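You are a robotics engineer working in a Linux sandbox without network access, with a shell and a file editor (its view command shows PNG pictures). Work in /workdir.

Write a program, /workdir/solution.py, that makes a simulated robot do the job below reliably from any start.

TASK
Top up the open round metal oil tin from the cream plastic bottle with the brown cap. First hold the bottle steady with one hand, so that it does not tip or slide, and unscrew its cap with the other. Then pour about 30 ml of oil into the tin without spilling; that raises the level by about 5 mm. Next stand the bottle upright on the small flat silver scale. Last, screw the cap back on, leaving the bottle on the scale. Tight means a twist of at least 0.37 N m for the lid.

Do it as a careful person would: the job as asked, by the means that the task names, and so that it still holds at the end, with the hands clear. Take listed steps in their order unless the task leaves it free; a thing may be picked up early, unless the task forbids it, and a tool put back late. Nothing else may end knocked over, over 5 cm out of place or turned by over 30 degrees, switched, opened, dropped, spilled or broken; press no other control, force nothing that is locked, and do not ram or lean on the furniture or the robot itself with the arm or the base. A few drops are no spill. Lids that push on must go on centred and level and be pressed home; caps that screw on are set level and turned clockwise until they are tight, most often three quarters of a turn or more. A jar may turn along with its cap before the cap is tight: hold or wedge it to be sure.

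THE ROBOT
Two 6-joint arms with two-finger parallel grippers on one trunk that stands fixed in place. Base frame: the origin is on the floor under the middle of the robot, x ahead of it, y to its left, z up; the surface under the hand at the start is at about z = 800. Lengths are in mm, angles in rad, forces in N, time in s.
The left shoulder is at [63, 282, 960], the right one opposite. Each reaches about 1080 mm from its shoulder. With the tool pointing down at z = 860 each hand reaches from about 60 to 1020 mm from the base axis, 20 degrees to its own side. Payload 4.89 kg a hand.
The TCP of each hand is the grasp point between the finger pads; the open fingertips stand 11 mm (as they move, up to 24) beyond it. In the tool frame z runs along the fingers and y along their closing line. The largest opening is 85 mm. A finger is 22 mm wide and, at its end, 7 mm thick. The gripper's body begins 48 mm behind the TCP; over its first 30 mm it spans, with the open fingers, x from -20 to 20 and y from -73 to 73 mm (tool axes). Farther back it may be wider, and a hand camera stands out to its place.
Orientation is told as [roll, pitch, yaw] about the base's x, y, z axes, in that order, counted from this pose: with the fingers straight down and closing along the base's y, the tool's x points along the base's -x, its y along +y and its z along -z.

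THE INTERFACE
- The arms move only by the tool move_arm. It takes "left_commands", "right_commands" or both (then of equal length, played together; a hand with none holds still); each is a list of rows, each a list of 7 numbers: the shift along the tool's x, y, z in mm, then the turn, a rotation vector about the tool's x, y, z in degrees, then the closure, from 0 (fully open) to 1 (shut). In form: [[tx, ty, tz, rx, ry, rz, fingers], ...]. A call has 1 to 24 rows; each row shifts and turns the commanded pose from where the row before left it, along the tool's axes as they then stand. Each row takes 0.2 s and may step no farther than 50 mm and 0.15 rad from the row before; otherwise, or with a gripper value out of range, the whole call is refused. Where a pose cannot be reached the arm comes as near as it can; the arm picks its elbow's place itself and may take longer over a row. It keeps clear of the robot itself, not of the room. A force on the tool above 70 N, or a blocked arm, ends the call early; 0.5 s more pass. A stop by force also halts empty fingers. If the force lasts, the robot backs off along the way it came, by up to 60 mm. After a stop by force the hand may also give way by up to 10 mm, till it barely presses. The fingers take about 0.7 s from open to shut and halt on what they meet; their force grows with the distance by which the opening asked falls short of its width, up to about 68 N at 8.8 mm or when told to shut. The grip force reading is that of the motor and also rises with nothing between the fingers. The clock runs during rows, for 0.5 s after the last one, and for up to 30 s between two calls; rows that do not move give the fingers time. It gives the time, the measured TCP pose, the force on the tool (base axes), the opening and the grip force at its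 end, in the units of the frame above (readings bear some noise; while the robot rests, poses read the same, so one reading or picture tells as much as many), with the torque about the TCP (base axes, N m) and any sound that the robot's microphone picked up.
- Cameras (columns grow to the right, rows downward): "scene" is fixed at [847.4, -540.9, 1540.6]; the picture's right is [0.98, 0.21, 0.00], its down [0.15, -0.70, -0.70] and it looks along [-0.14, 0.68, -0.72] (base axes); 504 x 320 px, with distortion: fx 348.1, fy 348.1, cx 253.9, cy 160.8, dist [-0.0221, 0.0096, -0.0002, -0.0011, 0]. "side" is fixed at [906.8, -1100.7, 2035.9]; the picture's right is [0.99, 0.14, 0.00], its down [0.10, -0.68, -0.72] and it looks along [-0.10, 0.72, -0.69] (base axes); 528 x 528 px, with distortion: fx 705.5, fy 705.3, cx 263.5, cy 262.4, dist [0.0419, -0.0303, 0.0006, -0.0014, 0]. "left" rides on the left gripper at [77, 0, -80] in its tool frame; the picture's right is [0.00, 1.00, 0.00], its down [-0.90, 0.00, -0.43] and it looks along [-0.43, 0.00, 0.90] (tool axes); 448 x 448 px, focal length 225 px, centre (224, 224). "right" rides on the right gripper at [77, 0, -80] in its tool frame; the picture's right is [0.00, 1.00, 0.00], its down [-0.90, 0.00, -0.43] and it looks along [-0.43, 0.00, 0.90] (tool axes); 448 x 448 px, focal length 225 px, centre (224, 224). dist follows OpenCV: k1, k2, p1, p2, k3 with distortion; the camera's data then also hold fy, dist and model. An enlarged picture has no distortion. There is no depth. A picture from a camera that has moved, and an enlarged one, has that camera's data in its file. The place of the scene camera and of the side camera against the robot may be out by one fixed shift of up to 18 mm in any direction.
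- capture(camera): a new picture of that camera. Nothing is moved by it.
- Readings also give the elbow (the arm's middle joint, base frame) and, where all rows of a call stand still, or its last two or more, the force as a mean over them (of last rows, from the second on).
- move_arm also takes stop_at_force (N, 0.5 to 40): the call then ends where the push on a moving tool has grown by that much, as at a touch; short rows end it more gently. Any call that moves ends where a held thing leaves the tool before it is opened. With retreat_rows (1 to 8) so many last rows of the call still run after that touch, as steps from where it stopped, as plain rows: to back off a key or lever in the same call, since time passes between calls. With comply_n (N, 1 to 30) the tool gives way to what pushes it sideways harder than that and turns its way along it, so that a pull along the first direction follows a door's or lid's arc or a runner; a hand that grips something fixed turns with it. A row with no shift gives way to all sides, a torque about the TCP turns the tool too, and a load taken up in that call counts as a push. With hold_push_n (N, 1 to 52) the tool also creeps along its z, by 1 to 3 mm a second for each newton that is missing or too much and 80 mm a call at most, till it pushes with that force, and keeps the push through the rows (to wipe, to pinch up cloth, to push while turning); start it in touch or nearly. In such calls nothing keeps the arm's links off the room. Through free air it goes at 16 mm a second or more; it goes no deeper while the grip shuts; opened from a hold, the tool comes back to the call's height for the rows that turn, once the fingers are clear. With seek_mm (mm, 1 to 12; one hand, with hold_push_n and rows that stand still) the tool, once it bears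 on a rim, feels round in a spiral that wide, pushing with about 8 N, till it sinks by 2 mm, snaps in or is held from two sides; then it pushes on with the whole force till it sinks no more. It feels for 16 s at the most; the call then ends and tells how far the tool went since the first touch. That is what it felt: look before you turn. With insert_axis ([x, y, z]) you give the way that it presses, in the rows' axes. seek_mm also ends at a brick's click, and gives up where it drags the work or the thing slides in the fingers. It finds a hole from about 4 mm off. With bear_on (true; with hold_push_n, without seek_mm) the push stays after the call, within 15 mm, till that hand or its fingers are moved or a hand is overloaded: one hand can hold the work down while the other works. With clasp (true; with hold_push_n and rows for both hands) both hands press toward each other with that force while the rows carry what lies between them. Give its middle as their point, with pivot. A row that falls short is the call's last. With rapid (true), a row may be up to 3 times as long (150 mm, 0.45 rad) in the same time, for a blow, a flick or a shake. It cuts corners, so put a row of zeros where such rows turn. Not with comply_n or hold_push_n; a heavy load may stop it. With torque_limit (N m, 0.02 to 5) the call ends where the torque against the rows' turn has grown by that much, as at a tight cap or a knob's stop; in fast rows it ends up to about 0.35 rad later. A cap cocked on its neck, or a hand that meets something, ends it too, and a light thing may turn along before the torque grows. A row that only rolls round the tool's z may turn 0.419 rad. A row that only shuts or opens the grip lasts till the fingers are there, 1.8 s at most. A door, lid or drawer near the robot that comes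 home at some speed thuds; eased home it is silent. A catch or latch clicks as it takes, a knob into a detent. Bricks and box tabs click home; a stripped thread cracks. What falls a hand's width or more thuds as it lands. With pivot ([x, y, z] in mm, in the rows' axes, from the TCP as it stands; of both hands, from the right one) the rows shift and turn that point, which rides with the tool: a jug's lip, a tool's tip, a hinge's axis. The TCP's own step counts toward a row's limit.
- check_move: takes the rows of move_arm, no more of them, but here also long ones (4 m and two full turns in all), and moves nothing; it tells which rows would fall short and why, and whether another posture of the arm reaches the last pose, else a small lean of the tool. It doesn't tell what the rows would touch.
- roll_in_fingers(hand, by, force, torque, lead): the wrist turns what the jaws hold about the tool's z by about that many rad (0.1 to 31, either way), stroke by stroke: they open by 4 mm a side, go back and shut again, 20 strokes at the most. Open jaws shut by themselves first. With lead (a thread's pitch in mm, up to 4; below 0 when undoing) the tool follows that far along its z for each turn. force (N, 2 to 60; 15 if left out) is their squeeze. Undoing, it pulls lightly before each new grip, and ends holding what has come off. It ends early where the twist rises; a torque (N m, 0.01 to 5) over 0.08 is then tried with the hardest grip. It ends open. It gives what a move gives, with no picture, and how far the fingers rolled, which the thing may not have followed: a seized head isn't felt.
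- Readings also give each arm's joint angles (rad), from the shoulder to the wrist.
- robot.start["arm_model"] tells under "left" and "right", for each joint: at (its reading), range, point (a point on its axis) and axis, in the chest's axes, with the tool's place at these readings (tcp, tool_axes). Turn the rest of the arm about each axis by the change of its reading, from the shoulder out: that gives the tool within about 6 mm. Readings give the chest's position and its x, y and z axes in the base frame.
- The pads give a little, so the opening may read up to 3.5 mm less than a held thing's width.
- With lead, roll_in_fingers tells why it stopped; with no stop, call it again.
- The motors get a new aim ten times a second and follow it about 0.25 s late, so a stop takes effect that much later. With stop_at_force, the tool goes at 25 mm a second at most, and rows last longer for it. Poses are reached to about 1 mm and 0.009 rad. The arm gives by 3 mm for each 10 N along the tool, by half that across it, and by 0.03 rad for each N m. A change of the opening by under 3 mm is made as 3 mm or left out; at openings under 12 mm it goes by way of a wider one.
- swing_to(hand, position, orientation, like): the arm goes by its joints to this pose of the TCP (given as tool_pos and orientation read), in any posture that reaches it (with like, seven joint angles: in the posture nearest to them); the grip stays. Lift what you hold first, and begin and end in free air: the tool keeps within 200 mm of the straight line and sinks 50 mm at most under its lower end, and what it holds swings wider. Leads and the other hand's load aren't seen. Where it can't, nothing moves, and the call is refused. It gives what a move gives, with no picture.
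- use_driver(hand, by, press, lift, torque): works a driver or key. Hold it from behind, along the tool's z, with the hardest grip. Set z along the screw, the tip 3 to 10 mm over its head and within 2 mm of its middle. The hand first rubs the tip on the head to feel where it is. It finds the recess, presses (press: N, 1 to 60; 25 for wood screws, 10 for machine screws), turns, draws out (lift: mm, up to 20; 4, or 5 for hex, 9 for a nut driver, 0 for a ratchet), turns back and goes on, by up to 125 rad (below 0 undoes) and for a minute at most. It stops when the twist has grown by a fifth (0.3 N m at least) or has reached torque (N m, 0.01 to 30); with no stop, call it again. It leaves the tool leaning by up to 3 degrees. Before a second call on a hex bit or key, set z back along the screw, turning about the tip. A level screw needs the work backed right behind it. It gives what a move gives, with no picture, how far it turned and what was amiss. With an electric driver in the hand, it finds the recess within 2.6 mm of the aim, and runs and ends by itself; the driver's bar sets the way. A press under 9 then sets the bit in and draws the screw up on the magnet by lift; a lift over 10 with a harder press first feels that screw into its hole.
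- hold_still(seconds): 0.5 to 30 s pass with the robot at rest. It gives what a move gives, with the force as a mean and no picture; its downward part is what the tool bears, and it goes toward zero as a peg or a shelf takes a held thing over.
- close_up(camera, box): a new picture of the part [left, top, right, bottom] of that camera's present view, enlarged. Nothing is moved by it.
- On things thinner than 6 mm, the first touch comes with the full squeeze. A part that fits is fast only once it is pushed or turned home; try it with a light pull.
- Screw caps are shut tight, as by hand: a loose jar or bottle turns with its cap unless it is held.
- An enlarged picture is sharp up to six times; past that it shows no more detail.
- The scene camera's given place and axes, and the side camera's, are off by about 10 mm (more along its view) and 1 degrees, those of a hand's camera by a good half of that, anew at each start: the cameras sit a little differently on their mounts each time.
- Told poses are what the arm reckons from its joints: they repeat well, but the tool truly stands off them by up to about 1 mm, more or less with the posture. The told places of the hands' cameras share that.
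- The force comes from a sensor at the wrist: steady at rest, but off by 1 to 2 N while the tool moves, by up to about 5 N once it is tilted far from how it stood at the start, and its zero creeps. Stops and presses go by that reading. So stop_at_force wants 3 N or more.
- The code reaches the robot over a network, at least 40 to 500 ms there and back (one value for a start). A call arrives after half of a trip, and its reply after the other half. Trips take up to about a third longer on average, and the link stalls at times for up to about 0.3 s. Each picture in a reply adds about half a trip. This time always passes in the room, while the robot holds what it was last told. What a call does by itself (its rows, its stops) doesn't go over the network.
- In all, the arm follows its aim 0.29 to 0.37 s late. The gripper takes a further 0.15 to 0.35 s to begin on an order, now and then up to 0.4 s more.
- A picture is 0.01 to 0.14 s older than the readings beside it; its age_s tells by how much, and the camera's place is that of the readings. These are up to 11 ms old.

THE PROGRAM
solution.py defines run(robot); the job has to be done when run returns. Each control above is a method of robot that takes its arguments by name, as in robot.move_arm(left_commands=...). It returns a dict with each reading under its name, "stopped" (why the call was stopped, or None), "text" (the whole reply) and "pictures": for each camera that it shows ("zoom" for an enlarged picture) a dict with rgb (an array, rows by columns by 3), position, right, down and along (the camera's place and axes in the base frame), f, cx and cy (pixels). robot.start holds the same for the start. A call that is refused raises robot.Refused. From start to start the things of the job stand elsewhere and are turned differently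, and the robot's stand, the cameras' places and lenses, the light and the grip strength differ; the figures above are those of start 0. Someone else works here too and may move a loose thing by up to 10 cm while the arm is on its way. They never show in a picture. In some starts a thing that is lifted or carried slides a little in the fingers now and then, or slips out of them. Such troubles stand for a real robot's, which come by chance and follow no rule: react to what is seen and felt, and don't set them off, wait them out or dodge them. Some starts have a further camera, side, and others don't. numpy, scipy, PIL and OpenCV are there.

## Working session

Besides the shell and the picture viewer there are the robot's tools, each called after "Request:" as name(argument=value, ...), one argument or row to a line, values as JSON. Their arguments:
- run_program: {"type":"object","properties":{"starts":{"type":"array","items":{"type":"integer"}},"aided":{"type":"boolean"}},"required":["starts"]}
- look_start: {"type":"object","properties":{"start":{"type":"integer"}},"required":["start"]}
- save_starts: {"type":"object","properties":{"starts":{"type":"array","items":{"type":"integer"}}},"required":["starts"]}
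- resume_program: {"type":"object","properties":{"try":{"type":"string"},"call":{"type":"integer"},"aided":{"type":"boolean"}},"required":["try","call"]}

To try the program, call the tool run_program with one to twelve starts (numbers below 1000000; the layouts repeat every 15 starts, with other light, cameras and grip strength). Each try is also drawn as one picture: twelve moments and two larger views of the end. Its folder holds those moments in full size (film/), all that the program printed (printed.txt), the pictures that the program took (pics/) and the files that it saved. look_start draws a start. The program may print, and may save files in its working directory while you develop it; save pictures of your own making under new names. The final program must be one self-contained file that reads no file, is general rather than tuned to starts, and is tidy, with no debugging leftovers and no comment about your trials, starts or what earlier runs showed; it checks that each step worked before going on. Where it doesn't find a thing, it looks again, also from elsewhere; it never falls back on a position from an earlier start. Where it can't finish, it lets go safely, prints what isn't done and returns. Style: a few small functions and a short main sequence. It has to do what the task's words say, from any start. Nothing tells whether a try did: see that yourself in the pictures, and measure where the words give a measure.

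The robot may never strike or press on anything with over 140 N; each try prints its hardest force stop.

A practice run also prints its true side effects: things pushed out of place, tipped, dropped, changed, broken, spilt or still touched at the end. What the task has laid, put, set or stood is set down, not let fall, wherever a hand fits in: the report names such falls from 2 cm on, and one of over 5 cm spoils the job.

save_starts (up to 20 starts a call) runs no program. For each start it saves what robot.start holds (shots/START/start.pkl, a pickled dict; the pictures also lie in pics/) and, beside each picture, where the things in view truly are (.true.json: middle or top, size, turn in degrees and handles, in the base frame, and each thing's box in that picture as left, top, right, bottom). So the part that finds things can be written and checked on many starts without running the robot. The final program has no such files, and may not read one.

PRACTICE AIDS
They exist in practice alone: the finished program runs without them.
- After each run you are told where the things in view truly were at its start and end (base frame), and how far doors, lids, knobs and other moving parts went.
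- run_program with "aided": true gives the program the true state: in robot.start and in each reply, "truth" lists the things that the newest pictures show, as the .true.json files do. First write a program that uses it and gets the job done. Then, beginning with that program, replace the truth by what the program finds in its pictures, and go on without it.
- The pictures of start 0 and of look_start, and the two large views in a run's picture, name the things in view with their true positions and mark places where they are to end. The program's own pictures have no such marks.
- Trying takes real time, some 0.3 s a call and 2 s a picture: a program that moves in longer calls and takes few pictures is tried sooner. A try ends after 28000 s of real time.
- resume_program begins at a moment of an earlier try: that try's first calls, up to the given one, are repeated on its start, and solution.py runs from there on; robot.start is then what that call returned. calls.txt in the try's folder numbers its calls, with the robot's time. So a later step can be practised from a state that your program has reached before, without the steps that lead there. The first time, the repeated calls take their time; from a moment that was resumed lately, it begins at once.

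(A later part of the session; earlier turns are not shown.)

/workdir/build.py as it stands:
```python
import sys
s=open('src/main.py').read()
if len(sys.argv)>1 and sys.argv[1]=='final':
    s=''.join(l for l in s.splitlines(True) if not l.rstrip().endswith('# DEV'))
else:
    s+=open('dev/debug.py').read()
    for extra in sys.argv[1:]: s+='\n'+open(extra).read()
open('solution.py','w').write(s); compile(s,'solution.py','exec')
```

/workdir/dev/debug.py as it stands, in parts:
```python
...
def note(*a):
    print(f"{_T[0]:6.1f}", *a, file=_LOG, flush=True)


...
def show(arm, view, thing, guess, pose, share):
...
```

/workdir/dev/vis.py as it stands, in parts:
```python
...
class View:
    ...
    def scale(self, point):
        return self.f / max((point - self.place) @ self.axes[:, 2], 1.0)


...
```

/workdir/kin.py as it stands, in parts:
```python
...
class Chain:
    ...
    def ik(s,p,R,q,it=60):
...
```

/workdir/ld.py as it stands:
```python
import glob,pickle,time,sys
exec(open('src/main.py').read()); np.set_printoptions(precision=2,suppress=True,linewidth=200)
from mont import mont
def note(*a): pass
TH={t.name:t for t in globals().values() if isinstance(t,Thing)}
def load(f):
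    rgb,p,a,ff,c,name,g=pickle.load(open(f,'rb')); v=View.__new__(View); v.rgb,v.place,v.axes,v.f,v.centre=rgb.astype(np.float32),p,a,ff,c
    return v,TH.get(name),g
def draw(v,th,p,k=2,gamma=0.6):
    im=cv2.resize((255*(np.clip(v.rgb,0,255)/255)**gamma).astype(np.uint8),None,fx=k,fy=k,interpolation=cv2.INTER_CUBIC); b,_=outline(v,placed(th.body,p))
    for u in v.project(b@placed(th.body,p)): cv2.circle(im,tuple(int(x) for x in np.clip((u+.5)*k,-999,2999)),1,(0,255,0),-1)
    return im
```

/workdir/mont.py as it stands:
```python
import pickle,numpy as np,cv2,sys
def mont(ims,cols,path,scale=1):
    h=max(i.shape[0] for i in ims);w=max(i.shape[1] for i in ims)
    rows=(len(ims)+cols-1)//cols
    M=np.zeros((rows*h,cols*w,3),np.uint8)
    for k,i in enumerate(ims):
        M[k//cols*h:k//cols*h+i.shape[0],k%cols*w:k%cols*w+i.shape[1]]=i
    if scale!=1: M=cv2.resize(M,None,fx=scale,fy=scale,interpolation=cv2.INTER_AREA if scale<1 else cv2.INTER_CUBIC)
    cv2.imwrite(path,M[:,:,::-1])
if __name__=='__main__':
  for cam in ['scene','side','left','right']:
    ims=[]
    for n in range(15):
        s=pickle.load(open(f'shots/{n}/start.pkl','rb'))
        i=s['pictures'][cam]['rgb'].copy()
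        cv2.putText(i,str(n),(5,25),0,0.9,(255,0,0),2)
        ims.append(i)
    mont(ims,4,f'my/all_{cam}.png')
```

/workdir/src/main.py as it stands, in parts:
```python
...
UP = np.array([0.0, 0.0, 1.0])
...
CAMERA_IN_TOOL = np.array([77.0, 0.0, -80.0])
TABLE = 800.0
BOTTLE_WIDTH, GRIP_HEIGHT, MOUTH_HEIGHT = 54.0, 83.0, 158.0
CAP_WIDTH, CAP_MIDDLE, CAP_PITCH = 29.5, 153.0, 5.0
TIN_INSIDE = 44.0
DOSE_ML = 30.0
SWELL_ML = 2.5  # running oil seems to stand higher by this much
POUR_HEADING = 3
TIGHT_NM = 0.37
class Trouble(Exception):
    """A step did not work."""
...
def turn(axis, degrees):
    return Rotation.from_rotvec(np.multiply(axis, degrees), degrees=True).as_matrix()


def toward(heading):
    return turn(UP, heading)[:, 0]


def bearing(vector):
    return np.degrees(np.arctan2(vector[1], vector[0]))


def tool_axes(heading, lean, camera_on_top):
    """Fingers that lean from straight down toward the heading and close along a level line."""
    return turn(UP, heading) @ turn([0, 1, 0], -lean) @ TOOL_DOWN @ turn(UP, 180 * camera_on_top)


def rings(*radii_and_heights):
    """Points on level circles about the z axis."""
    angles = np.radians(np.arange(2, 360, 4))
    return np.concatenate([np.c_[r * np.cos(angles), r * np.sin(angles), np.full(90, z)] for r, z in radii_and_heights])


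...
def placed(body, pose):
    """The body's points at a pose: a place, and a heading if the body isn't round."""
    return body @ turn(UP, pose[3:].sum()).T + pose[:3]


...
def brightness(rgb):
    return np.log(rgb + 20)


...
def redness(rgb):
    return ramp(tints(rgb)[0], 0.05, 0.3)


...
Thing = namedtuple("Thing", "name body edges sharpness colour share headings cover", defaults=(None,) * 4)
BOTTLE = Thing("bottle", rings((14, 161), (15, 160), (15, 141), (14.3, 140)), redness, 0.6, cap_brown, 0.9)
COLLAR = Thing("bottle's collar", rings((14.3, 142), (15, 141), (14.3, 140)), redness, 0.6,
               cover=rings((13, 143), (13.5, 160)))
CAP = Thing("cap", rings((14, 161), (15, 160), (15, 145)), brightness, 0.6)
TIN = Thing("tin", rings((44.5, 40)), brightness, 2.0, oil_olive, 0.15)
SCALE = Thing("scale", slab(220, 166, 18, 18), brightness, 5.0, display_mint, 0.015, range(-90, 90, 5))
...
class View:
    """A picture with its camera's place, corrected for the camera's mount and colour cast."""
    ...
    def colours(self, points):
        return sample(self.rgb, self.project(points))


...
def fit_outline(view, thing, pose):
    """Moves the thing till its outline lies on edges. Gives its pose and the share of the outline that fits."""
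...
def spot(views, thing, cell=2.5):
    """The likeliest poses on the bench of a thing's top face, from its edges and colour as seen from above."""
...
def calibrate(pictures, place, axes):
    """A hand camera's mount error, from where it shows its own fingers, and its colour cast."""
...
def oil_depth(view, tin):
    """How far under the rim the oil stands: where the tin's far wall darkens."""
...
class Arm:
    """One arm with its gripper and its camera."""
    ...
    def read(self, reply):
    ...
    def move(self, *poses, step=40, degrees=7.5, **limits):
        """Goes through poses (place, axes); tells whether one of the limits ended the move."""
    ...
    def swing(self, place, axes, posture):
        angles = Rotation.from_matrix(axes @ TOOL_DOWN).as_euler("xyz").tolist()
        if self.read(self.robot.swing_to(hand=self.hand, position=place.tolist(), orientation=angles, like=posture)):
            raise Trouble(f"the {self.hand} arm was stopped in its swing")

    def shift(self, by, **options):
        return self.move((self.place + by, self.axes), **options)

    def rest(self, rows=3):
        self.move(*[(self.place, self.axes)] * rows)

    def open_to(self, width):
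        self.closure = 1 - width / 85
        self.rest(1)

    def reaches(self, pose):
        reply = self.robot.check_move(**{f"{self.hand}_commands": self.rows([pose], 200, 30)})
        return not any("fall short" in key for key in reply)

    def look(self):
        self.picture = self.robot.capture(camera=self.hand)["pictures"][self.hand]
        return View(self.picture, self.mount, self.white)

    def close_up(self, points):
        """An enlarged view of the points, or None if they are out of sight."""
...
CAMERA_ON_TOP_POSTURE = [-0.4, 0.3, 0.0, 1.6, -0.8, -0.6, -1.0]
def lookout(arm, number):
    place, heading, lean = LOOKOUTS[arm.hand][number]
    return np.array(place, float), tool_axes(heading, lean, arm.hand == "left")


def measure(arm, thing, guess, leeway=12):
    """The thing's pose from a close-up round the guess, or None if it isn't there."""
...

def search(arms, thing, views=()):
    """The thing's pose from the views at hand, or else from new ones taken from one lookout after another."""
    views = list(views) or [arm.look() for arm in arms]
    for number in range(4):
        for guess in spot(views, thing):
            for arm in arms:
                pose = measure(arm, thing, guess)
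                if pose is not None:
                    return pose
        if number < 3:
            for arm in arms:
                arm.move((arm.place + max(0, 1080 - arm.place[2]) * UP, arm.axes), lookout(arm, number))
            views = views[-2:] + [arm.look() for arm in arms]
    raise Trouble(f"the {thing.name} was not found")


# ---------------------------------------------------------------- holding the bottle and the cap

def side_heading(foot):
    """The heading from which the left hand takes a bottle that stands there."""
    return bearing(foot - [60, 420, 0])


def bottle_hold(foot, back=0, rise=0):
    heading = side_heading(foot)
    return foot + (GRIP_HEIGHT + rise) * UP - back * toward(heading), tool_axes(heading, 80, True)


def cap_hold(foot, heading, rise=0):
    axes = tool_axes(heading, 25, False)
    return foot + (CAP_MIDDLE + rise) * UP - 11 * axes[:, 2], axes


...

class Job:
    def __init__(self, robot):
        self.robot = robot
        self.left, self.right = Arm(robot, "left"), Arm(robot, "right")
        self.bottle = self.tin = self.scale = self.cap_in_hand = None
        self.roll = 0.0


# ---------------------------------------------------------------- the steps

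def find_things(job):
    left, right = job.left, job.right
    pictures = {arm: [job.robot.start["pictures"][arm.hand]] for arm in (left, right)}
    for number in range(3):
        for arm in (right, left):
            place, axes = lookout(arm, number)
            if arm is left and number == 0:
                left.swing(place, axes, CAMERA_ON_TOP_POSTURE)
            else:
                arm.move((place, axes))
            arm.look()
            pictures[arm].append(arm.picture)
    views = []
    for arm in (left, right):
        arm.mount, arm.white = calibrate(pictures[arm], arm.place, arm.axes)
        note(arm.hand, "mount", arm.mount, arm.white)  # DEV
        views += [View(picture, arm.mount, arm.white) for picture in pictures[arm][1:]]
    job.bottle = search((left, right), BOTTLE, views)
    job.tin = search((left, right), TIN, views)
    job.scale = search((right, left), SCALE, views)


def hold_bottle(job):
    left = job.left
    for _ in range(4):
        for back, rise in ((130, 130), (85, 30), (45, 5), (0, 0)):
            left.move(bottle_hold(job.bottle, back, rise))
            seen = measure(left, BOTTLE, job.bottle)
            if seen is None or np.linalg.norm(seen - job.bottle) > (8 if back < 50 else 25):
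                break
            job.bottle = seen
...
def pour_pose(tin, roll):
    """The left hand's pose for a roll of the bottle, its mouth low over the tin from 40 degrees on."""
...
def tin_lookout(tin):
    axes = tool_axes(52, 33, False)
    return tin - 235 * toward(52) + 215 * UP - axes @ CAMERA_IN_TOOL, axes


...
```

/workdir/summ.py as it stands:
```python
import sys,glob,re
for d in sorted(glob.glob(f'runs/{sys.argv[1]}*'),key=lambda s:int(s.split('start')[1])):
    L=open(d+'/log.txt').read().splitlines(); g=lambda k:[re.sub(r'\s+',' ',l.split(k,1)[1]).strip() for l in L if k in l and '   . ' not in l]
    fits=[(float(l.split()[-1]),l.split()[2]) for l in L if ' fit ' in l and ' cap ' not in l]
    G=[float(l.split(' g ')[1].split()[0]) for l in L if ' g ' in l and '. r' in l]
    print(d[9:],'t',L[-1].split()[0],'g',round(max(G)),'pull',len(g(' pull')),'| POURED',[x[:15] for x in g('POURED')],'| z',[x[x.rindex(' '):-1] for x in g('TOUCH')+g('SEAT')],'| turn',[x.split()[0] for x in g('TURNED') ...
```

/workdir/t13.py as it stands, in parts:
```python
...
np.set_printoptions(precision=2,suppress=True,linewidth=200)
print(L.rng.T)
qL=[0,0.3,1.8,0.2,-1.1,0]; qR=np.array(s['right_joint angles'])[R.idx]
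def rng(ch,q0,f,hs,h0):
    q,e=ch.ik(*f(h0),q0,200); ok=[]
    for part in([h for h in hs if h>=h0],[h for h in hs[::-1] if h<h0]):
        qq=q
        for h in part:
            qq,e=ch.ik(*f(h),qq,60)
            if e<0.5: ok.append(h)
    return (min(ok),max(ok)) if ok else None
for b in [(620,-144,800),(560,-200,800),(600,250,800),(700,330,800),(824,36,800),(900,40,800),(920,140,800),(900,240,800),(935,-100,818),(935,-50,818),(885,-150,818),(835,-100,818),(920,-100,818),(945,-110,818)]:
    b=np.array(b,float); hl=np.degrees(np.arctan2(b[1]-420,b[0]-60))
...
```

```bash
cd /workdir && grep -c "spot " runs/01[47]_*/log.txt | tr '\n' ' '; echo; cat > t19.py <<'E'
exec(open('ld.py').read())
import re
ims=[]
for d in sorted(glob.glob(sys.argv[1])):
    L=[l for l in open(d+'/log.txt') if ' fit ' in l and 'right tin' in l][-1]; n=int(L.split()[2])
    v,th,g=load(f'{d}/fit{n:03}.pkl'); tin,q=fit_outline(v,TIN,g)
    depths = np.arange(4, 39, 0.05)
    wall = TIN_INSIDE * np.array([toward(bearing(tin - v.place) + side) for side in range(-45, 46)])
    red = brightness(v.colours(tin + wall + (40 - depths)[:, None, None] * UP))[..., 0]
    fall = np.maximum(np.median(np.nan_to_num(red[:-20] - red[20:]), axis=1), 0); D=depths[10:-10]
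    k=fall.argmax(); rest=np.where(np.abs(D-D[k])>1.8,fall,0)
    print(d[9:],q.round(2),D[k].round(1),fall[k].round(3),'second',D[rest.argmax()].round(1),rest.max().round(3))
    ims.append(cv2.resize(np.clip(v.rgb,0,255).astype(np.uint8),(300,300)))
mont(ims,5,'my/a.png',0.8)
E
python t19.py 'runs/01[47]_*'
```

```text
runs/014_start30/log.txt:4 runs/014_start33/log.txt:4 runs/017_start31/log.txt:4 runs/017_start32/log.txt:4 runs/017_start34/log.txt:4 runs/017_start36/log.txt:4 runs/017_start37/log.txt:4 runs/017_start38/log.txt:4 runs/017_start39/log.txt:4 runs/017_start40/log.txt:4 
start30 1.0 27.1 0.474 second 31.5 0.032
start33 0.96 27.6 0.372 second 33.9 0.037
start31 0.89 27.5 0.482 second 31.7 0.036
start32 0.96 27.1 0.489 second 31.0 0.033
start34 0.94 27.6 0.336 second 31.4 0.022
start36 0.99 27.1 0.457 second 31.3 0.033
start37 0.93 27.7 0.428 second 34.3 0.048
start38 0.94 26.9 0.454 second 31.1 0.029
start39 0.93 27.5 0.465 second 31.8 0.026
start40 0.83 26.7 0.411 second 32.1 0.036
```

View /workdir/my/a.png

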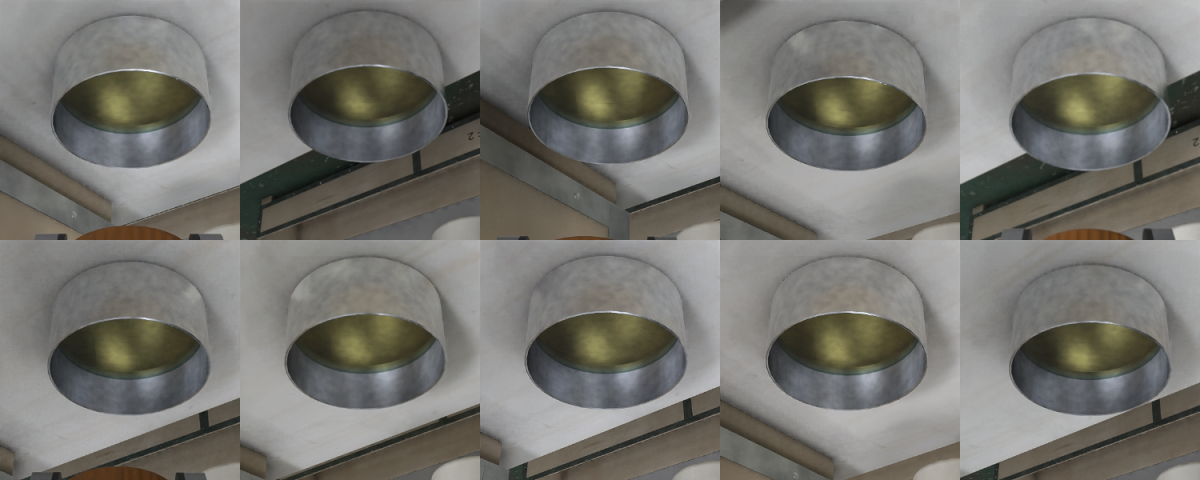

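```bash
cd /workdir && cat > t20.py <<'E'
src=open('t13.py').read(); exec(src[:src.index('for b in')].replace('print(L.rng.T)',''))
exec(open('src/main.py').read())
def ok(ch,q,poses):
    for p in poses:
        q,e=ch.ik(*p,q,150)
        if e>0.5: return False
    return True
print('pour / lookout reach: P both, p only pour, l only lookout')
for x in range(660,1100,40):
    print(x,' '.join(' -lpP'[1+ok(R,qR,[tin_lookout(np.array([x,y,800.]))])+2*ok(L,qL,[pour_pose(np.array([x,y,800.]),r) for r in(0,20,45,70,90,105)])] for y in range(-40,361,40)))
print('bottle: stroke (or - if left cannot)')
for x in range(520,960,40):
    row=[]
    for y in range(-240,361,40):
        b=np.array([x,y,800.]); f=side_heading(b)+45
        if not ok(L,qL,[bottle_hold(b,130,130),bottle_hold(b,45,5),bottle_hold(b),bottle_hold(b,0,70)]): row.append(' -'); continue
        row.append('%2d'%next((s for s in(60,45,30) if ok(R,qR,[cap_hold(b,f,45),cap_hold(b,f+s+3,45),cap_hold(b,f+s)])),0))
    print(x,' '.join(row))
E
python t20.py
```

```text
pour / lookout reach: P both, p only pour, l only lookout
660 P P P P P P P P P P P
700 P P P P P P P P P P P
740 P P P P P P P P P P P
780 P P P P P P P P P P P
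820 P P P P P P P P P P P
860 P P P P P P P P P P P
900 P P P P P P P P P P P
940 P P P P P P P P P p p
980 P P P P P P P P p p p
1020 l l P P P P p p p p p
1060 l l l l - p p p p p p
bottle: stroke (or - if left cannot)
520 60 60 60 60 60 60 60 60 60 60 60 60  -  -  -  -
560 60 60 60 60 60 60 60 60 60 60 60 60 60 60 60 60
600 60 60 60 60 60 60 60 60 60 60 60 60 60 60 60 60
640 60 60 60 60 60 60 60 60 60 60 60 60 60 60 60 45
680 60 60 60 60 60 60 60 60 60 60 60 60 60 60 45  0
720 60 60 60 60 60 60 60 60 60 60 60 60 60 45  0  0
760 60 60 60 60 60 60 60 60 60 60 60 60 45  0  0  0
800 60 60 60 60 60 60 60 60 60 60 60 45  0  0  0  0
840 60 60 60 60 60 60 60 60 60 45 30  0  0  0  0  0
880  - 60 60 60 60 60 60 60 45 30  0  0  0  0  0  0
920  -  - 60 60 60 60 45 30  0  0  0  0  0  0  0  0
```

```bash
cd /workdir && cp src/main.py src/main_v1.py && python - <<'E'
s=open('src/main.py').read()
s=s.replace('''    def reaches(self, pose):''','''    def holds(self, width):
        self.rest(1)
        return self.closure == 1 and abs(self.width - width) < 3

    def grip(self, width, name):
        self.open_to(0)
        if abs(self.width - width) > 3:
            raise Trouble(f"the {name} is not between the fingers")

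    def reaches(self, pose):''')
s=s.replace('''               cover=rings((13, 143), (13.5, 160)))
CAP = Thing("cap", rings((14, 161), (15, 160), (15, 145)), brightness, 0.6)
''','''               cap_brown, 0.2, cover=rings((13, 143), (13.5, 160)))
CAP = Thing("cap", rings((14, 161), (15, 160), (15, 145)), brightness, 0.6)  # DEV
''')
s=s.replace('''def search(arms, thing, views=()):
    """The thing's pose from the views at hand, or else from new ones taken from one lookout after another."""
    views = list(views) or [arm.look() for arm in arms]
    for number in range(4):
        for guess in spot(views, thing):
            for arm in arms:
                pose = measure(arm, thing, guess)
                if pose is not None:
                    return pose
        if number < 3:
''','''def locate(arms, thing, guesses):
    """The thing's pose from the first camera that shows it near one of the guesses, or None."""
    poses = (measure(arm, thing, guess) for guess in guesses for arm in arms)
    return next((pose for pose in poses if pose is not None), None)


def search(arms, thing, views=()):
    """The thing's pose from the views at hand, or else from new ones taken from one lookout after another."""
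    views = list(views) or [arm.look() for arm in arms]
    for number in range(4):
        pose = locate(arms, thing, spot(views, thing))
        if pose is not None:
            return pose
        if number < 3:
''')
a=s.index('# ---------------------------------------------------------------- holding the bottle and the cap')
s=s[:a]+'''class Job:
    """The two arms and how things stand."""

    def __init__(self, robot):
        self.robot = robot
        self.left, self.right = Arm(robot, "left"), Arm(robot, "right")
        self.bottle = self.tin = self.scale = None
        self.first_place = None  # of the bottle
        self.top = BOTTLE  # what the bottle is known by: its cap or, once open, its collar
        self.lifted, self.roll = False, 0.0
        self.cap_in_hand = None  # the held cap's place in the right tool frame
        self.oil_goal = None


# ---------------------------------------------------------------- the bottle

def side_heading(foot):
    """The heading from which the left hand takes a bottle that stands there."""
    return bearing(foot - [60, 420, 0])


def bottle_hold(foot, back=0, rise=0):
    heading = side_heading(foot)
    return foot + (GRIP_HEIGHT + rise) * UP - back * toward(heading), tool_axes(heading, 80, True)


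def close_in(job):
    """Brings the open left hand round the bottle, looking on the way. Tells whether the bottle stayed in place."""
    for back, rise in ((130, 130), (85, 30), (45, 5), (0, 0)):
        job.left.move(bottle_hold(job.bottle, back, rise))
        seen = measure(job.left, job.top, job.bottle)
        if seen is None or np.linalg.norm(seen - job.bottle) > (8 if back < 50 else 25):
            return False
        job.bottle = seen
    job.left.move(bottle_hold(job.bottle))
    return True


def release_bottle(job):
    left = job.left
    left.open_to(85)
    job.lifted = False
    if left.place[2] < TABLE + 200:
        back = -toward(bearing(left.axes[:, 2]))
        left.move((left.place + 70 * back + 25 * UP, left.axes), (left.place + 110 * back + 130 * UP, left.axes))


def lift_bottle(job):
    if not job.lifted:
        job.lifted = True
        job.left.shift((TABLE + 70 - job.bottle[2]) * UP, step=15)
    if not job.left.holds(BOTTLE_WIDTH):
        raise Trouble("the bottle left the hand")


def set_down(job, foot):
    """Lowers the bottle till it stands, lets it settle and takes a new hold of it."""
    left = job.left
    left.move(bottle_hold(foot, 0, 50), bottle_hold(foot, 0, 28), step=25)
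    if not left.shift(-45 * UP, step=2, stop_at_force=3):
        raise Trouble("the bottle met nothing to stand on")
    left.open_to(66)
    job.bottle, job.lifted = foot, False
    seen = locate((left, job.right), job.top, [foot])
    if seen is None or abs(seen[2] - foot[2]) > 6:
        raise Trouble("the bottle does not stand where it was set")
    job.bottle = seen
    left.move(bottle_hold(seen))
    left.grip(BOTTLE_WIDTH, "bottle")


def held_foot(job):
    """The place of the bottle in the left hand."""
    return job.left.place - GRIP_HEIGHT * UP if job.lifted else job.bottle


# ---------------------------------------------------------------- the cap

def cap_hold(foot, heading, rise=0):
    axes = tool_axes(heading, 25, False)
    return foot + (CAP_MIDDLE + rise) * UP - 11 * axes[:, 2], axes


def stroke_headings(right, foot):
    """The headings between which the right hand can turn the cap, clear of the left hand; None if out of reach."""
    first = side_heading(foot) + 45
    for stroke in (60, 45, 30):
        if right.reaches(cap_hold(foot, first + stroke + 3, 45)):
            return first, first + stroke
    return None


def cap_is_on(job):
    view = job.left.close_up(placed(BOTTLE.body, held_foot(job)))
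    return np.nanmean(redness(view.colours(held_foot(job) + rings((6, CAP_MIDDLE + 3))[None]))) > 0.5


def grip_cap(right, cap, heading):
    right.open_to(48)
    right.move(cap_hold(cap, heading), step=15)
    right.grip(CAP_WIDTH, "cap")


def twist(arm, foot, angle, degrees=7.5, **limits):
    """Turns the hand about the bottle's axis, following the thread; tells whether a limit stopped it."""
    angles = np.linspace(0, angle, int(abs(angle) / degrees + 0.999) + 1)[1:]
    return arm.move(*[(foot + turn(UP, a) @ (arm.place - foot) + a / 360 * CAP_PITCH * UP, turn(UP, a) @ arm.axes)
                      for a in angles], **limits)


def comes_off(right):
    """Whether the cap follows a light pull."""
    right.rest()
    before = right.force[2]
    right.shift(4 * UP, step=2)
    right.rest()
    note("   pull", round(right.force[2] - before, 1))  # DEV
    if before - right.force[2] < 2.5 and right.force[2] > -4:
        return True
    right.shift(-4 * UP)
    return False


def loosen(right, cap, first, last):
    """Turns the cap counterclockwise, stroke by stroke, till it comes off in the hand."""
    for _ in range(16):
        grip_cap(right, cap, first)
        twist(right, cap, last - first, degrees=5)
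        cap = cap + (last - first) / 360 * CAP_PITCH * UP
        if comes_off(right):
            return
    raise Trouble("the cap did not come off")


def seat_cap(job, heading):
    """Sets the held cap on the neck, feeling round for it. Gives the cap's place."""
    right = job.right
    right.move(cap_hold(job.bottle, heading, 45), cap_hold(job.bottle, heading, 26))
    neck = locate((right, job.left), COLLAR, [job.bottle])
    if neck is None:
        raise Trouble("the bottle's neck was not seen")
    seen = measure(right, CAP, right.place + right.axes @ job.cap_in_hand)  # DEV
    right.move((neck + 26 * UP - right.axes @ job.cap_in_hand, right.axes))
    right.shift(-32 * UP, step=1.5, stop_at_force=3)
    note("TOUCH", right.place + right.axes @ job.cap_in_hand - neck)  # DEV
    right.move(*[(right.place, right.axes)] * 2, hold_push_n=5, seek_mm=6, insert_axis=(-UP @ right.axes).tolist())
    note("SEAT", right.place + right.axes @ job.cap_in_hand - neck)  # DEV
    if not right.holds(CAP_WIDTH) or (right.place + right.axes @ job.cap_in_hand - neck)[2] > 10:
        raise Trouble("the cap did not go on the neck")
    job.cap_in_hand, job.top = None, BOTTLE
    return neck + CAP_RISE * UP


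def turn_home(right, cap, first, last):
    """Turns the cap clockwise, stroke by stroke, till it resists. Gives how far it turned and its place."""
    turned = 0
    while turned < 450:
        grip_cap(right, cap, last)
        resists = twist(right, cap, first - last, degrees=2.5, torque_limit=0.35)
        stroke = last - bearing(right.axes[:, 2])
        turned, cap = turned + stroke, cap - stroke / 360 * CAP_PITCH * UP
        if resists:
            break
    note("TURNED", round(turned))  # DEV
    return turned, cap


def tighten(right, cap, heading):
    """Turns the cap on in small steps and lets it go. Gives the twist that it bore, in N m."""
    grip_cap(right, cap, heading)
    twists = []
    for _ in range(12):
        twist(right, cap, -2)
        twists.append(right.torque[2])
        if np.mean(twists[-2:]) > 1.5 * TIGHT_NM:
            break
    right.open_to(48)
    note("TIGHT", np.array(twists) - right.torque[2])  # DEV
    return np.mean(twists[-2:]) - right.torque[2]


def clear_right(job):
    """Takes the right hand up and away. It keeps a cap that it has taken off."""
    right = job.right
    if job.cap_in_hand is None or not right.holds(CAP_WIDTH):
        job.cap_in_hand = None
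        right.open_to(48)
    right.move((right.place + np.clip(held_foot(job)[2] + 205 - right.place[2], 0, None) * UP, right.axes),
               lookout(right, 0))


# ---------------------------------------------------------------- the oil

def pour_pose(tin, roll):
    """The left hand's pose for a roll of the bottle, its mouth low over the tin from 40 degrees on."""
    upright = tool_axes(POUR_HEADING, 80, True)
    axes = upright @ turn(UP, roll)
    along = axes @ upright.T @ UP
    lowest = np.interp(roll, [25, 50], [70, 28])
    mouth = tin + max(97, lowest + MOUTH_HEIGHT * along[2] + BOTTLE_WIDTH / 2 * np.hypot(*along[:2])) * UP
    mouth += np.interp(roll, [0, 40], [112, 12]) * toward(POUR_HEADING + 90)
    return mouth - (MOUTH_HEIGHT - GRIP_HEIGHT) * along, axes


def tin_lookout(right, tin):
    """A pose within reach from which the right camera sees the oil on the tin's far wall."""
    for heading, distance in ((52, 235), (42, 260), (36, 300)):
        axes = tool_axes(heading, 33, False)
        pose = tin + distance * (0.915 * UP - toward(heading)) - axes @ CAMERA_IN_TOOL, axes
        if right.reaches(pose):
            return pose
    raise Trouble("the tin is out of reach")


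def come_to_tin(job):
    """Brings the upright bottle beside the tin and the right camera before it."""
    for _ in range(4):
        job.left.move(pour_pose(job.tin, 0), step=25)
        job.right.move(tin_lookout(job.right, job.tin))
        aimed, seen = job.tin, measure(job.right, TIN, job.tin)
        job.tin = search((job.right,), TIN) if seen is None else seen
        if seen is not None and np.linalg.norm(seen - aimed) < 20:
            return
        clear_right(job)
    raise Trouble("the tin did not stay in place")


def oil_in_tin(job):
    """The oil in the tin in ml, counted from a full tin."""
    view = job.right.close_up(placed(TIN.body, job.tin))
    seen, share = fit_outline(view, TIN, job.tin)
    if share < 0.4 or np.linalg.norm(seen - job.tin) > 8:
        show(job.right, view, TIN, job.tin, seen, share)  # DEV
        raise Trouble("the tin is no longer in its place")
    return -oil_depth(view, job.tin) * np.pi * TIN_INSIDE ** 2 / 1000


def tilt(job, roll):
    if roll != job.roll:
        rolls = np.linspace(job.roll, roll, int(abs(roll - job.roll) / 7) + 2)[1:]
        job.roll = roll
        job.left.move(*[pour_pose(job.tin, roll) for roll in rolls])


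def trickle(job):
    """Tilts the bottle only as far as keeps a thin stream running, and stops it in time for the goal."""
    tilt(job, max(job.roll, 45))
    oil, then, rate = oil_in_tin(job), job.left.time, 0.0
    while oil + 1.2 * rate < job.oil_goal + SWELL_ML:
        if job.roll > 120:
            raise Trouble("no more oil comes out of the bottle")
        step = np.interp(job.roll, [65, 82], [2, 1]) if rate < 0.4 else 0.5
        tilt(job, job.roll + step) if rate < 1.2 else job.left.rest(1)
        before, oil = oil, oil_in_tin(job)
        rate, then = max(0.0, (oil - before) / (job.left.time - then)), job.left.time
        note("POUR", round(job.roll, 1), round(oil - job.oil_goal + DOSE_ML, 1), round(rate, 1)) if rate > 0.4 else None  # DEV
    tilt(job, job.roll - 14)
    job.left.rest(10)
    note("POURED", round(oil_in_tin(job) - job.oil_goal + DOSE_ML, 1), round(job.roll + 14))  # DEV


# ---------------------------------------------------------------- the steps

def find_things(job):
    """find the bottle, the tin and the scale"""
    left, right = job.left, job.right
    pictures = {arm: [job.robot.start["pictures"][arm.hand]] for arm in (left, right)}
    for number in range(3):
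        for arm in (right, left):
            place, axes = lookout(arm, number)
            if arm is left and number == 0:
                left.swing(place, axes, CAMERA_ON_TOP_POSTURE)
            else:
                arm.move((place, axes))
            arm.look()
            pictures[arm].append(arm.picture)
    views = []
    for arm in (left, right):
        arm.mount, arm.white = calibrate(pictures[arm], arm.place, arm.axes)
        note(arm.hand, "mount", arm.mount, arm.white)  # DEV
        views += [View(picture, arm.mount, arm.white) for picture in pictures[arm][1:]]
    job.bottle = job.first_place = search((left, right), BOTTLE, views)
    job.tin = search((left, right), TIN, views)
    job.scale = search((right, left), SCALE, views)


def hold_bottle(job):
    """take hold of the bottle"""
    for _ in range(4):
        if job.left.holds(BOTTLE_WIDTH):
            return
        if job.left.closure or not close_in(job):
            release_bottle(job)
            job.bottle = search((job.left, job.right), job.top)
        else:
            job.left.open_to(0)
    raise Trouble("the bottle could not be gripped")


def unscrew_cap(job):
    """unscrew the cap"""
    left, right = job.left, job.right
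    if job.cap_in_hand is not None or not cap_is_on(job):
        job.top = COLLAR
        return
    if stroke_headings(right, held_foot(job)) is None:
        lift_bottle(job)
        left.move(bottle_hold(np.array(HANDY_PLACE)), step=25)
    foot = held_foot(job)
    first, last = stroke_headings(right, foot)
    right.open_to(48)
    right.move(cap_hold(foot, first, 45))
    cap = locate((right, left), BOTTLE, [foot])
    if cap is None:
        raise Trouble("the cap was not seen on the bottle")
    loosen(right, cap, first, last)
    job.top = COLLAR
    right.shift(18 * UP, step=6)
    neck = measure(right, COLLAR, foot)
    neck = cap if neck is None else neck
    measure(right, CAP, cap + 26 * UP)  # DEV
    job.cap_in_hand = (np.r_[neck[:2], right.place[2] + 11 * right.axes[2, 2] - CAP_MIDDLE] - right.place) @ right.axes
    note("INHAND", job.cap_in_hand + CAP_MIDDLE * UP @ right.axes)  # DEV
    clear_right(job)
    if cap_is_on(job):
        job.top = BOTTLE
        raise Trouble("the cap is still on the bottle")


def pour_oil(job):
    """pour 30 ml of oil into the tin"""
    lift_bottle(job)
    measure(job.left, COLLAR, held_foot(job))  # DEV
    come_to_tin(job)
    if job.oil_goal is None:
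        job.oil_goal = oil_in_tin(job) + DOSE_ML
    while oil_in_tin(job) < job.oil_goal - 4:
        trickle(job)
    tilt(job, 0)
    measure(job.left, COLLAR, held_foot(job))  # DEV
    clear_right(job)


def stand_on_scale(job):
    """stand the bottle on the scale"""
    left, right = job.left, job.right
    lift_bottle(job)
    job.scale = search((right,), SCALE)
    pan = np.r_[job.scale[:2], TABLE + 18] + 18 * toward(job.scale[3])
    spots = (pan - short * toward(side_heading(pan)) for short in (8, 18, 28, 38))
    foot = next((foot for foot in spots if left.reaches(bottle_hold(foot, -5, 50)) and stroke_headings(right, foot)), None)
    if foot is None:
        raise Trouble("the scale is out of reach")
    left.move(bottle_hold(foot, 0, 50), step=25)
    seen = measure(right, SCALE, job.scale)
    if seen is None or np.linalg.norm(seen[:2] - job.scale[:2]) > 15:
        left.move(bottle_hold(foot, 200, 50), step=25)
        raise Trouble("the scale is no longer in its place")
    set_down(job, foot)


def screw_cap_on(job):
    """screw the cap back on"""
    right = job.right
    unscrew_cap(job)
    if job.cap_in_hand is None or not right.holds(CAP_WIDTH):
        raise Trouble("the cap was lost")
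    first, last = stroke_headings(right, job.bottle)
    turned, cap = turn_home(right, seat_cap(job, last), first, last)
    if not 180 < turned < 450:
        raise Trouble("the cap does not run true on its thread")
    if tighten(right, cap, last) < 1.1 * TIGHT_NM:
        raise Trouble("the cap did not get tight")


def let_go(job):
    """leave the shut bottle standing on the scale"""
    clear_right(job)
    release_bottle(job)
    seen = locate((job.left, job.right), BOTTLE, [job.bottle])
    if seen is None or np.linalg.norm(seen - job.bottle) > 8:
        raise Trouble("the bottle is not where it was left")


def lay_cap_down(job):
    if job.cap_in_hand is not None:
        place = job.first_place - [70, 0, 0]
        job.right.move(cap_hold(place, 20, 45), cap_hold(place, 20, -100))
        job.right.shift(-55 * UP, step=2, stop_at_force=3)
        job.cap_in_hand = None
        clear_right(job)


def put_bottle_back(job):
    tilt(job, 0)
    if job.lifted and job.left.holds(BOTTLE_WIDTH):
        set_down(job, job.bottle)


def give_up(job):
    """Sets down what the hands hold and takes them clear."""
    for action in (put_bottle_back, clear_right, release_bottle, lay_cap_down):
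        try:
            action(job)
        except (Trouble, job.robot.Refused) as trouble:
            print(f"While letting go: {trouble}.")


def carry_out(job, step):
    """Does a step. After a trouble it rights the bottle, makes sure of its hold and tries again."""
    for _ in range(3):
        try:
            note("==", step.__name__)  # DEV
            return step(job)
        except Trouble as trouble:
            note("AGAIN", trouble)  # DEV
            print(f"Trying again to {step.__doc__}: {trouble}.")
            tilt(job, 0)
            clear_right(job)
            hold_bottle(job)
    return step(job)


def run(robot):
    job = Job(robot)
    steps = [find_things, hold_bottle, unscrew_cap, pour_oil, stand_on_scale, screw_cap_on, let_go]
    try:
        while steps:
            carry_out(job, steps[0])
            steps.pop(0)
    except (Trouble, robot.Refused) as trouble:
        note("TROUBLE", trouble)  # DEV
        print(f"Stopped: {trouble}. Not done: {'; '.join(step.__doc__ for step in steps)}.")
        give_up(job)
'''
s=s.replace('''CAP_WIDTH, CAP_MIDDLE, CAP_PITCH = 29.5, 153.0, 5.0
''','''CAP_WIDTH, CAP_MIDDLE, CAP_PITCH = 29.5, 153.0, 5.0
CAP_RISE = 4.5  # how much higher a cap sits before it is screwed on
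HANDY_PLACE = (740.0, 80.0, TABLE + 70)  # where both hands reach a lifted bottle well
''')
open('src/main.py','w').write(s)
E
python build.py && wc -l src/main.py
```

```text
819 src/main.py
```

```bash
cd /workdir && python - <<'E'
import re
s=open('src/main.py').read()
def rep(a,b):
    global s
    assert s.count(a)==1,(a,s.count(a)); s=s.replace(a,b)
def cut(a,b,new):
    global s
    i=s.index(a); j=s.index(b,i); s=s[:i]+new+s[j:]
rep('''        self.lifted, self.roll = False, 0.0
''','''        self.lifted = False
''')
rep("        self.oil_goal = None\n","        self.poured = 0.0\n")
cut('def tilt(job, roll):','# ---------------------------------------------------------------- the steps','''def bottle_roll(left):
    return np.degrees(np.arctan2(-left.axes[2, 1], left.axes[2, 0]))


def tilt(job, roll):
    now = bottle_roll(job.left)
    job.left.move(*[pour_pose(job.tin, on_way) for on_way in np.linspace(now, roll, int(abs(roll - now) / 7) + 2)[1:]])


def right_bottle(job):
    if job.lifted and bottle_roll(job.left) > 3:
        tilt(job, 0)


def trickle(job, oil_at_first):
    """Tilts the bottle only as far as keeps a thin stream running, and tilts it back in time for the dose."""
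    roll, rate = max(bottle_roll(job.left), 45), 0.0
    while job.poured + 1.2 * rate < DOSE_ML + SWELL_ML:
        if roll > 120:
            raise Trouble("no more oil comes out of the bottle")
        roll += np.interp(roll, [65, 82], [2, 1]) if rate < 0.4 else 0.5 * (rate < 1.2)
        before, then = job.poured, job.left.time
        tilt(job, roll)
        job.poured = oil_in_tin(job) - oil_at_first
        rate = max(0.0, (job.poured - before) / (job.left.time - then))
        note("POUR", round(roll, 1), round(job.poured, 1), round(rate, 1)) if rate > 0.4 else None  # DEV
    tilt(job, roll - 14)
    job.left.rest(10)
    job.poured = oil_in_tin(job) - oil_at_first
    note("POURED", round(job.poured, 1), round(roll))  # DEV


''')
rep('''    if job.oil_goal is None:
        job.oil_goal = oil_in_tin(job) + DOSE_ML
    while oil_in_tin(job) < job.oil_goal - 4:
        trickle(job)
    tilt(job, 0)
''','''    oil_at_first = oil_in_tin(job) - job.poured
    while job.poured < DOSE_ML - 4:
        trickle(job, oil_at_first)
    right_bottle(job)
''')
rep('''    right.move((right.place + np.clip(held_foot(job)[2] + 205 - right.place[2], 0, None) * UP, right.axes),
               lookout(right, 0))
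''','''    above = right.place + 12 * UP
    right.move((above, right.axes), (above - 50 * right.axes[:, 2], right.axes), lookout(right, 0))
''')
rep('''def put_bottle_back(job):
    tilt(job, 0)
''','''def put_bottle_back(job):
    right_bottle(job)
''')
rep('''            tilt(job, 0)
            clear_right(job)
''','''            right_bottle(job)
            clear_right(job)
''')
rep('''    for _ in range(4):
        if job.left.holds(BOTTLE_WIDTH):''','''    for _ in range(6):
        if job.left.holds(BOTTLE_WIDTH):''')
for d in ["find the bottle, the tin and the scale","take hold of the bottle","unscrew the cap","pour 30 ml of oil into the tin","stand the bottle on the scale","screw the cap back on","leave the shut bottle standing on the scale"]:
    rep(f'    """{d}"""\n','')
rep('''            print(f"Trying again to {step.__doc__}: {trouble}.")
''','''            print(f"Trying {step.__name__} again: {trouble}.")
''')
cut('def run(robot):','        note("TROUBLE"','''def run(robot):
    job = Job(robot)
    to_do = [hold_bottle, unscrew_cap, pour_oil, stand_on_scale, screw_cap_on, let_go]
    try:
        find_things(job)
        while to_do:
            carry_out(job, to_do[0])
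            to_do.pop(0)
    except (Trouble, robot.Refused) as trouble:
''')
rep('''Not done: {'; '.join(step.__doc__ for step in steps)}.''','''Not done: {', '.join(step.__name__ for step in to_do)}.''')
open('src/main.py','w').write(s)
E
python build.py
```

```text
(no output)
```

Request:
run_program(
  starts=[482915,77123],
)

```text
start 482915: the program ran to its end; ended at 309 s after 246 calls; force stops 0; side effects: none; picture: runs/018_start482915/film.png
truly, at the start (base frame, mm): bottle of rust guard oil middle [789.0, 53.0, 879.0], turned -107.0 degrees; open oil tin middle [942.0, 131.0, 820.0], turned 132.0 degrees; small parts scale pan top [953.0, -100.0, 818.0], turned -90.0 degrees; cleaning sponge middle [640.0, -180.0, 816.0]; round boring tool bit middle [527.0, -15.0, 806.0], turned -90.0 degrees; round boring tool bit middle [617.0, -15.0, 806.0], turned -90.0 degrees; lid middle [789.0, 53.0, 953.0], turned -107.0 degrees; steel parts tray middle [550.0, 145.0, 817.0], turned -90.0 degrees; spanner middle [793.0, -120.0, 804.0], turned -89.0 degrees; small parts scale tare button middle [849.0, -155.0, 819.0], slid to -0.0 (shut 0.0, open 2.0)
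truly, at the end (base frame, mm): bottle of rust guard oil middle [940.0, -96.0, 897.0], turned -107.0 degrees; open oil tin middle [942.0, 131.0, 820.0], turned 132.0 degrees; small parts scale pan top [953.0, -100.0, 818.0], turned -90.0 degrees; lid middle [940.0, -96.0, 972.0], turned -80.0 degrees; small parts scale tare button middle [849.0, -155.0, 819.0], slid to -0.0 (shut 0.0, open 2.0); small parts scale middle [935.0, -100.0, 809.0], turned -90.0 degrees; spanner middle [793.0, -120.0, 804.0], turned -89.0 degrees; cleaning sponge middle [640.0, -180.0, 816.0]; round boring tool bit middle [617.0, -15.0, 806.0], turned -90.0 degrees; oiling brush middle [600.0, -500.0, 808.0], turned -90.0 degrees; round boring tool bit middle [527.0, -15.0, 806.0], turned -90.0 degrees; nozzle of the short torch neck middle [810.0, -482.0, 809.0], turned -148.0 degrees; nozzle of the long torch neck middle [796.0, -510.0, 809.0], turned -128.0 degrees; steel parts tray middle [550.0, 145.0, 817.0], turned -90.0 degrees; short torch neck middle [843.0, -501.0, 809.0], turned -148.0 degrees; feed bracket with lead screw middle [1024.0, -396.0, 845.0], turned 10.0 degrees
truly, parts that move: small parts scale tare button slides from 0 (shut) to 2 (open) mm: -0 at the start, -0 to -0 on the way, -0 at the end; bearing ring of the feed bracket turns from 0 (shut) to 360 (open) degrees: 0 at the start, 0 to 0 on the way, 0 at the end; wing nut of the short-handled threaded sleeve turns from -1440 (shut) to 7743 (open) degrees: -0.3 at the start, -0.3 to -0.3 on the way, -0.3 at the end; lead screw turns from 0 (shut) to -24840 (open) degrees: -0 at the start, -0 to -0 on the way, -0 at the end

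start 77123: the program ran to its end; ended at 316 s after 246 calls; force stops 0; side effects: none; picture: runs/018_start77123/film.png
truly, at the start (base frame, mm): bottle of rust guard oil middle [820.0, 83.0, 879.0], turned -7.0 degrees; open oil tin middle [914.0, 217.0, 820.0], turned 130.0 degrees; small parts scale pan top [953.0, -50.0, 818.0], turned -90.0 degrees; cleaning sponge middle [640.0, -130.0, 816.0]; steel parts tray middle [550.0, 195.0, 817.0], turned -90.0 degrees; round boring tool bit middle [528.0, 35.0, 806.0], turned -90.0 degrees; lid middle [820.0, 83.0, 953.0], turned -7.0 degrees; round boring tool bit middle [618.0, 35.0, 806.0], turned -90.0 degrees; oiling brush middle [600.0, -450.0, 808.0], turned -90.0 degrees; spanner middle [793.0, -70.0, 804.0], turned -89.0 degrees
truly, at the end (base frame, mm): bottle of rust guard oil middle [942.0, -53.0, 897.0], turned -13.0 degrees; open oil tin middle [914.0, 217.0, 820.0], turned 130.0 degrees; small parts scale pan top [953.0, -50.0, 818.0], turned -90.0 degrees; lid middle [942.0, -53.0, 972.0], turned 13.0 degrees; small parts scale tare button middle [849.0, -105.0, 819.0], slid to -0.0 (shut 0.0, open 2.0); small parts scale middle [935.0, -50.0, 809.0], turned -90.0 degrees; spanner middle [793.0, -70.0, 804.0], turned -89.0 degrees; round boring tool bit middle [618.0, 35.0, 806.0], turned -90.0 degrees; cleaning sponge middle [640.0, -130.0, 816.0]; oiling brush middle [600.0, -450.0, 808.0], turned -90.0 degrees; nozzle of the short torch neck middle [810.0, -433.0, 809.0], turned -148.0 degrees; nozzle of the long torch neck middle [796.0, -460.0, 809.0], turned -128.0 degrees; round boring tool bit middle [528.0, 35.0, 806.0], turned -90.0 degrees; short torch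 neck middle [843.0, -451.0, 809.0], turned -148.0 degrees; long torch neck middle [844.0, -477.0, 809.0], turned -128.0 degrees; bag of torch necks and nozzles middle [864.0, -461.0, 805.0]
truly, parts that move: small parts scale tare button slides from 0 (shut) to 2 (open) mm: -0 at the start, -0 to -0 on the way, -0 at the end; bearing ring of the feed bracket turns from 0 (shut) to 360 (open) degrees: 0 at the start, 0 to 0 on the way, 0 at the end; wing nut of the short-handled threaded sleeve turns from -1440 (shut) to 7743 (open) degrees: -0.3 at the start, -0.3 to -0.3 on the way, -0.3 at the end; lead screw turns from 0 (shut) to -24840 (open) degrees: -0 at the start, -0 to -0 on the way, -0 at the end
```

```bash
cd /workdir && python summ.py 018; grep -h "right scale" runs/018*/log.txt; cat runs/018*/printed.txt
```

```text
start77123 t 315.4 g 79 pull 5 | POURED ['29.3 92'] | z [' 14.68', ' 5.08'] | turn ['251'] | T ['[0.41 0.46 0.52]'] | low []  
start482915 t 307.9 g 71 pull 5 | POURED ['30.5 91'] | z [' 14.18', ' 4.79'] | turn ['257'] | T ['[0.44]'] | low []  
  16.3    fit 3 right scale [ 926.06 -100.17  810.26   -0.17] d [-13.94  -0.17  10.26  -0.17] 0.89
 200.3    fit 14 right scale [ 929.3  -100.06  806.66    0.06] d [-10.7   -7.56   6.66   0.06] 0.93
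 205.4    fit 15 right scale [ 929.13 -100.07  806.72    0.11] d [-0.16 -0.01  0.06  0.05] 0.78
  17.2    fit 3 right scale [927.99 -54.99 797.53  -0.5 ] d [-4.51 -2.49 -2.47 -0.5 ] 0.97
 204.1    fit 14 right scale [931.19 -54.82 797.39  -0.68] d [ 8.69  0.18 -2.61 -0.68] 0.93
 209.9    fit 15 right scale [930.78 -55.13 797.81  -0.54] d [-0.41 -0.31  0.41  0.14] 0.79
```

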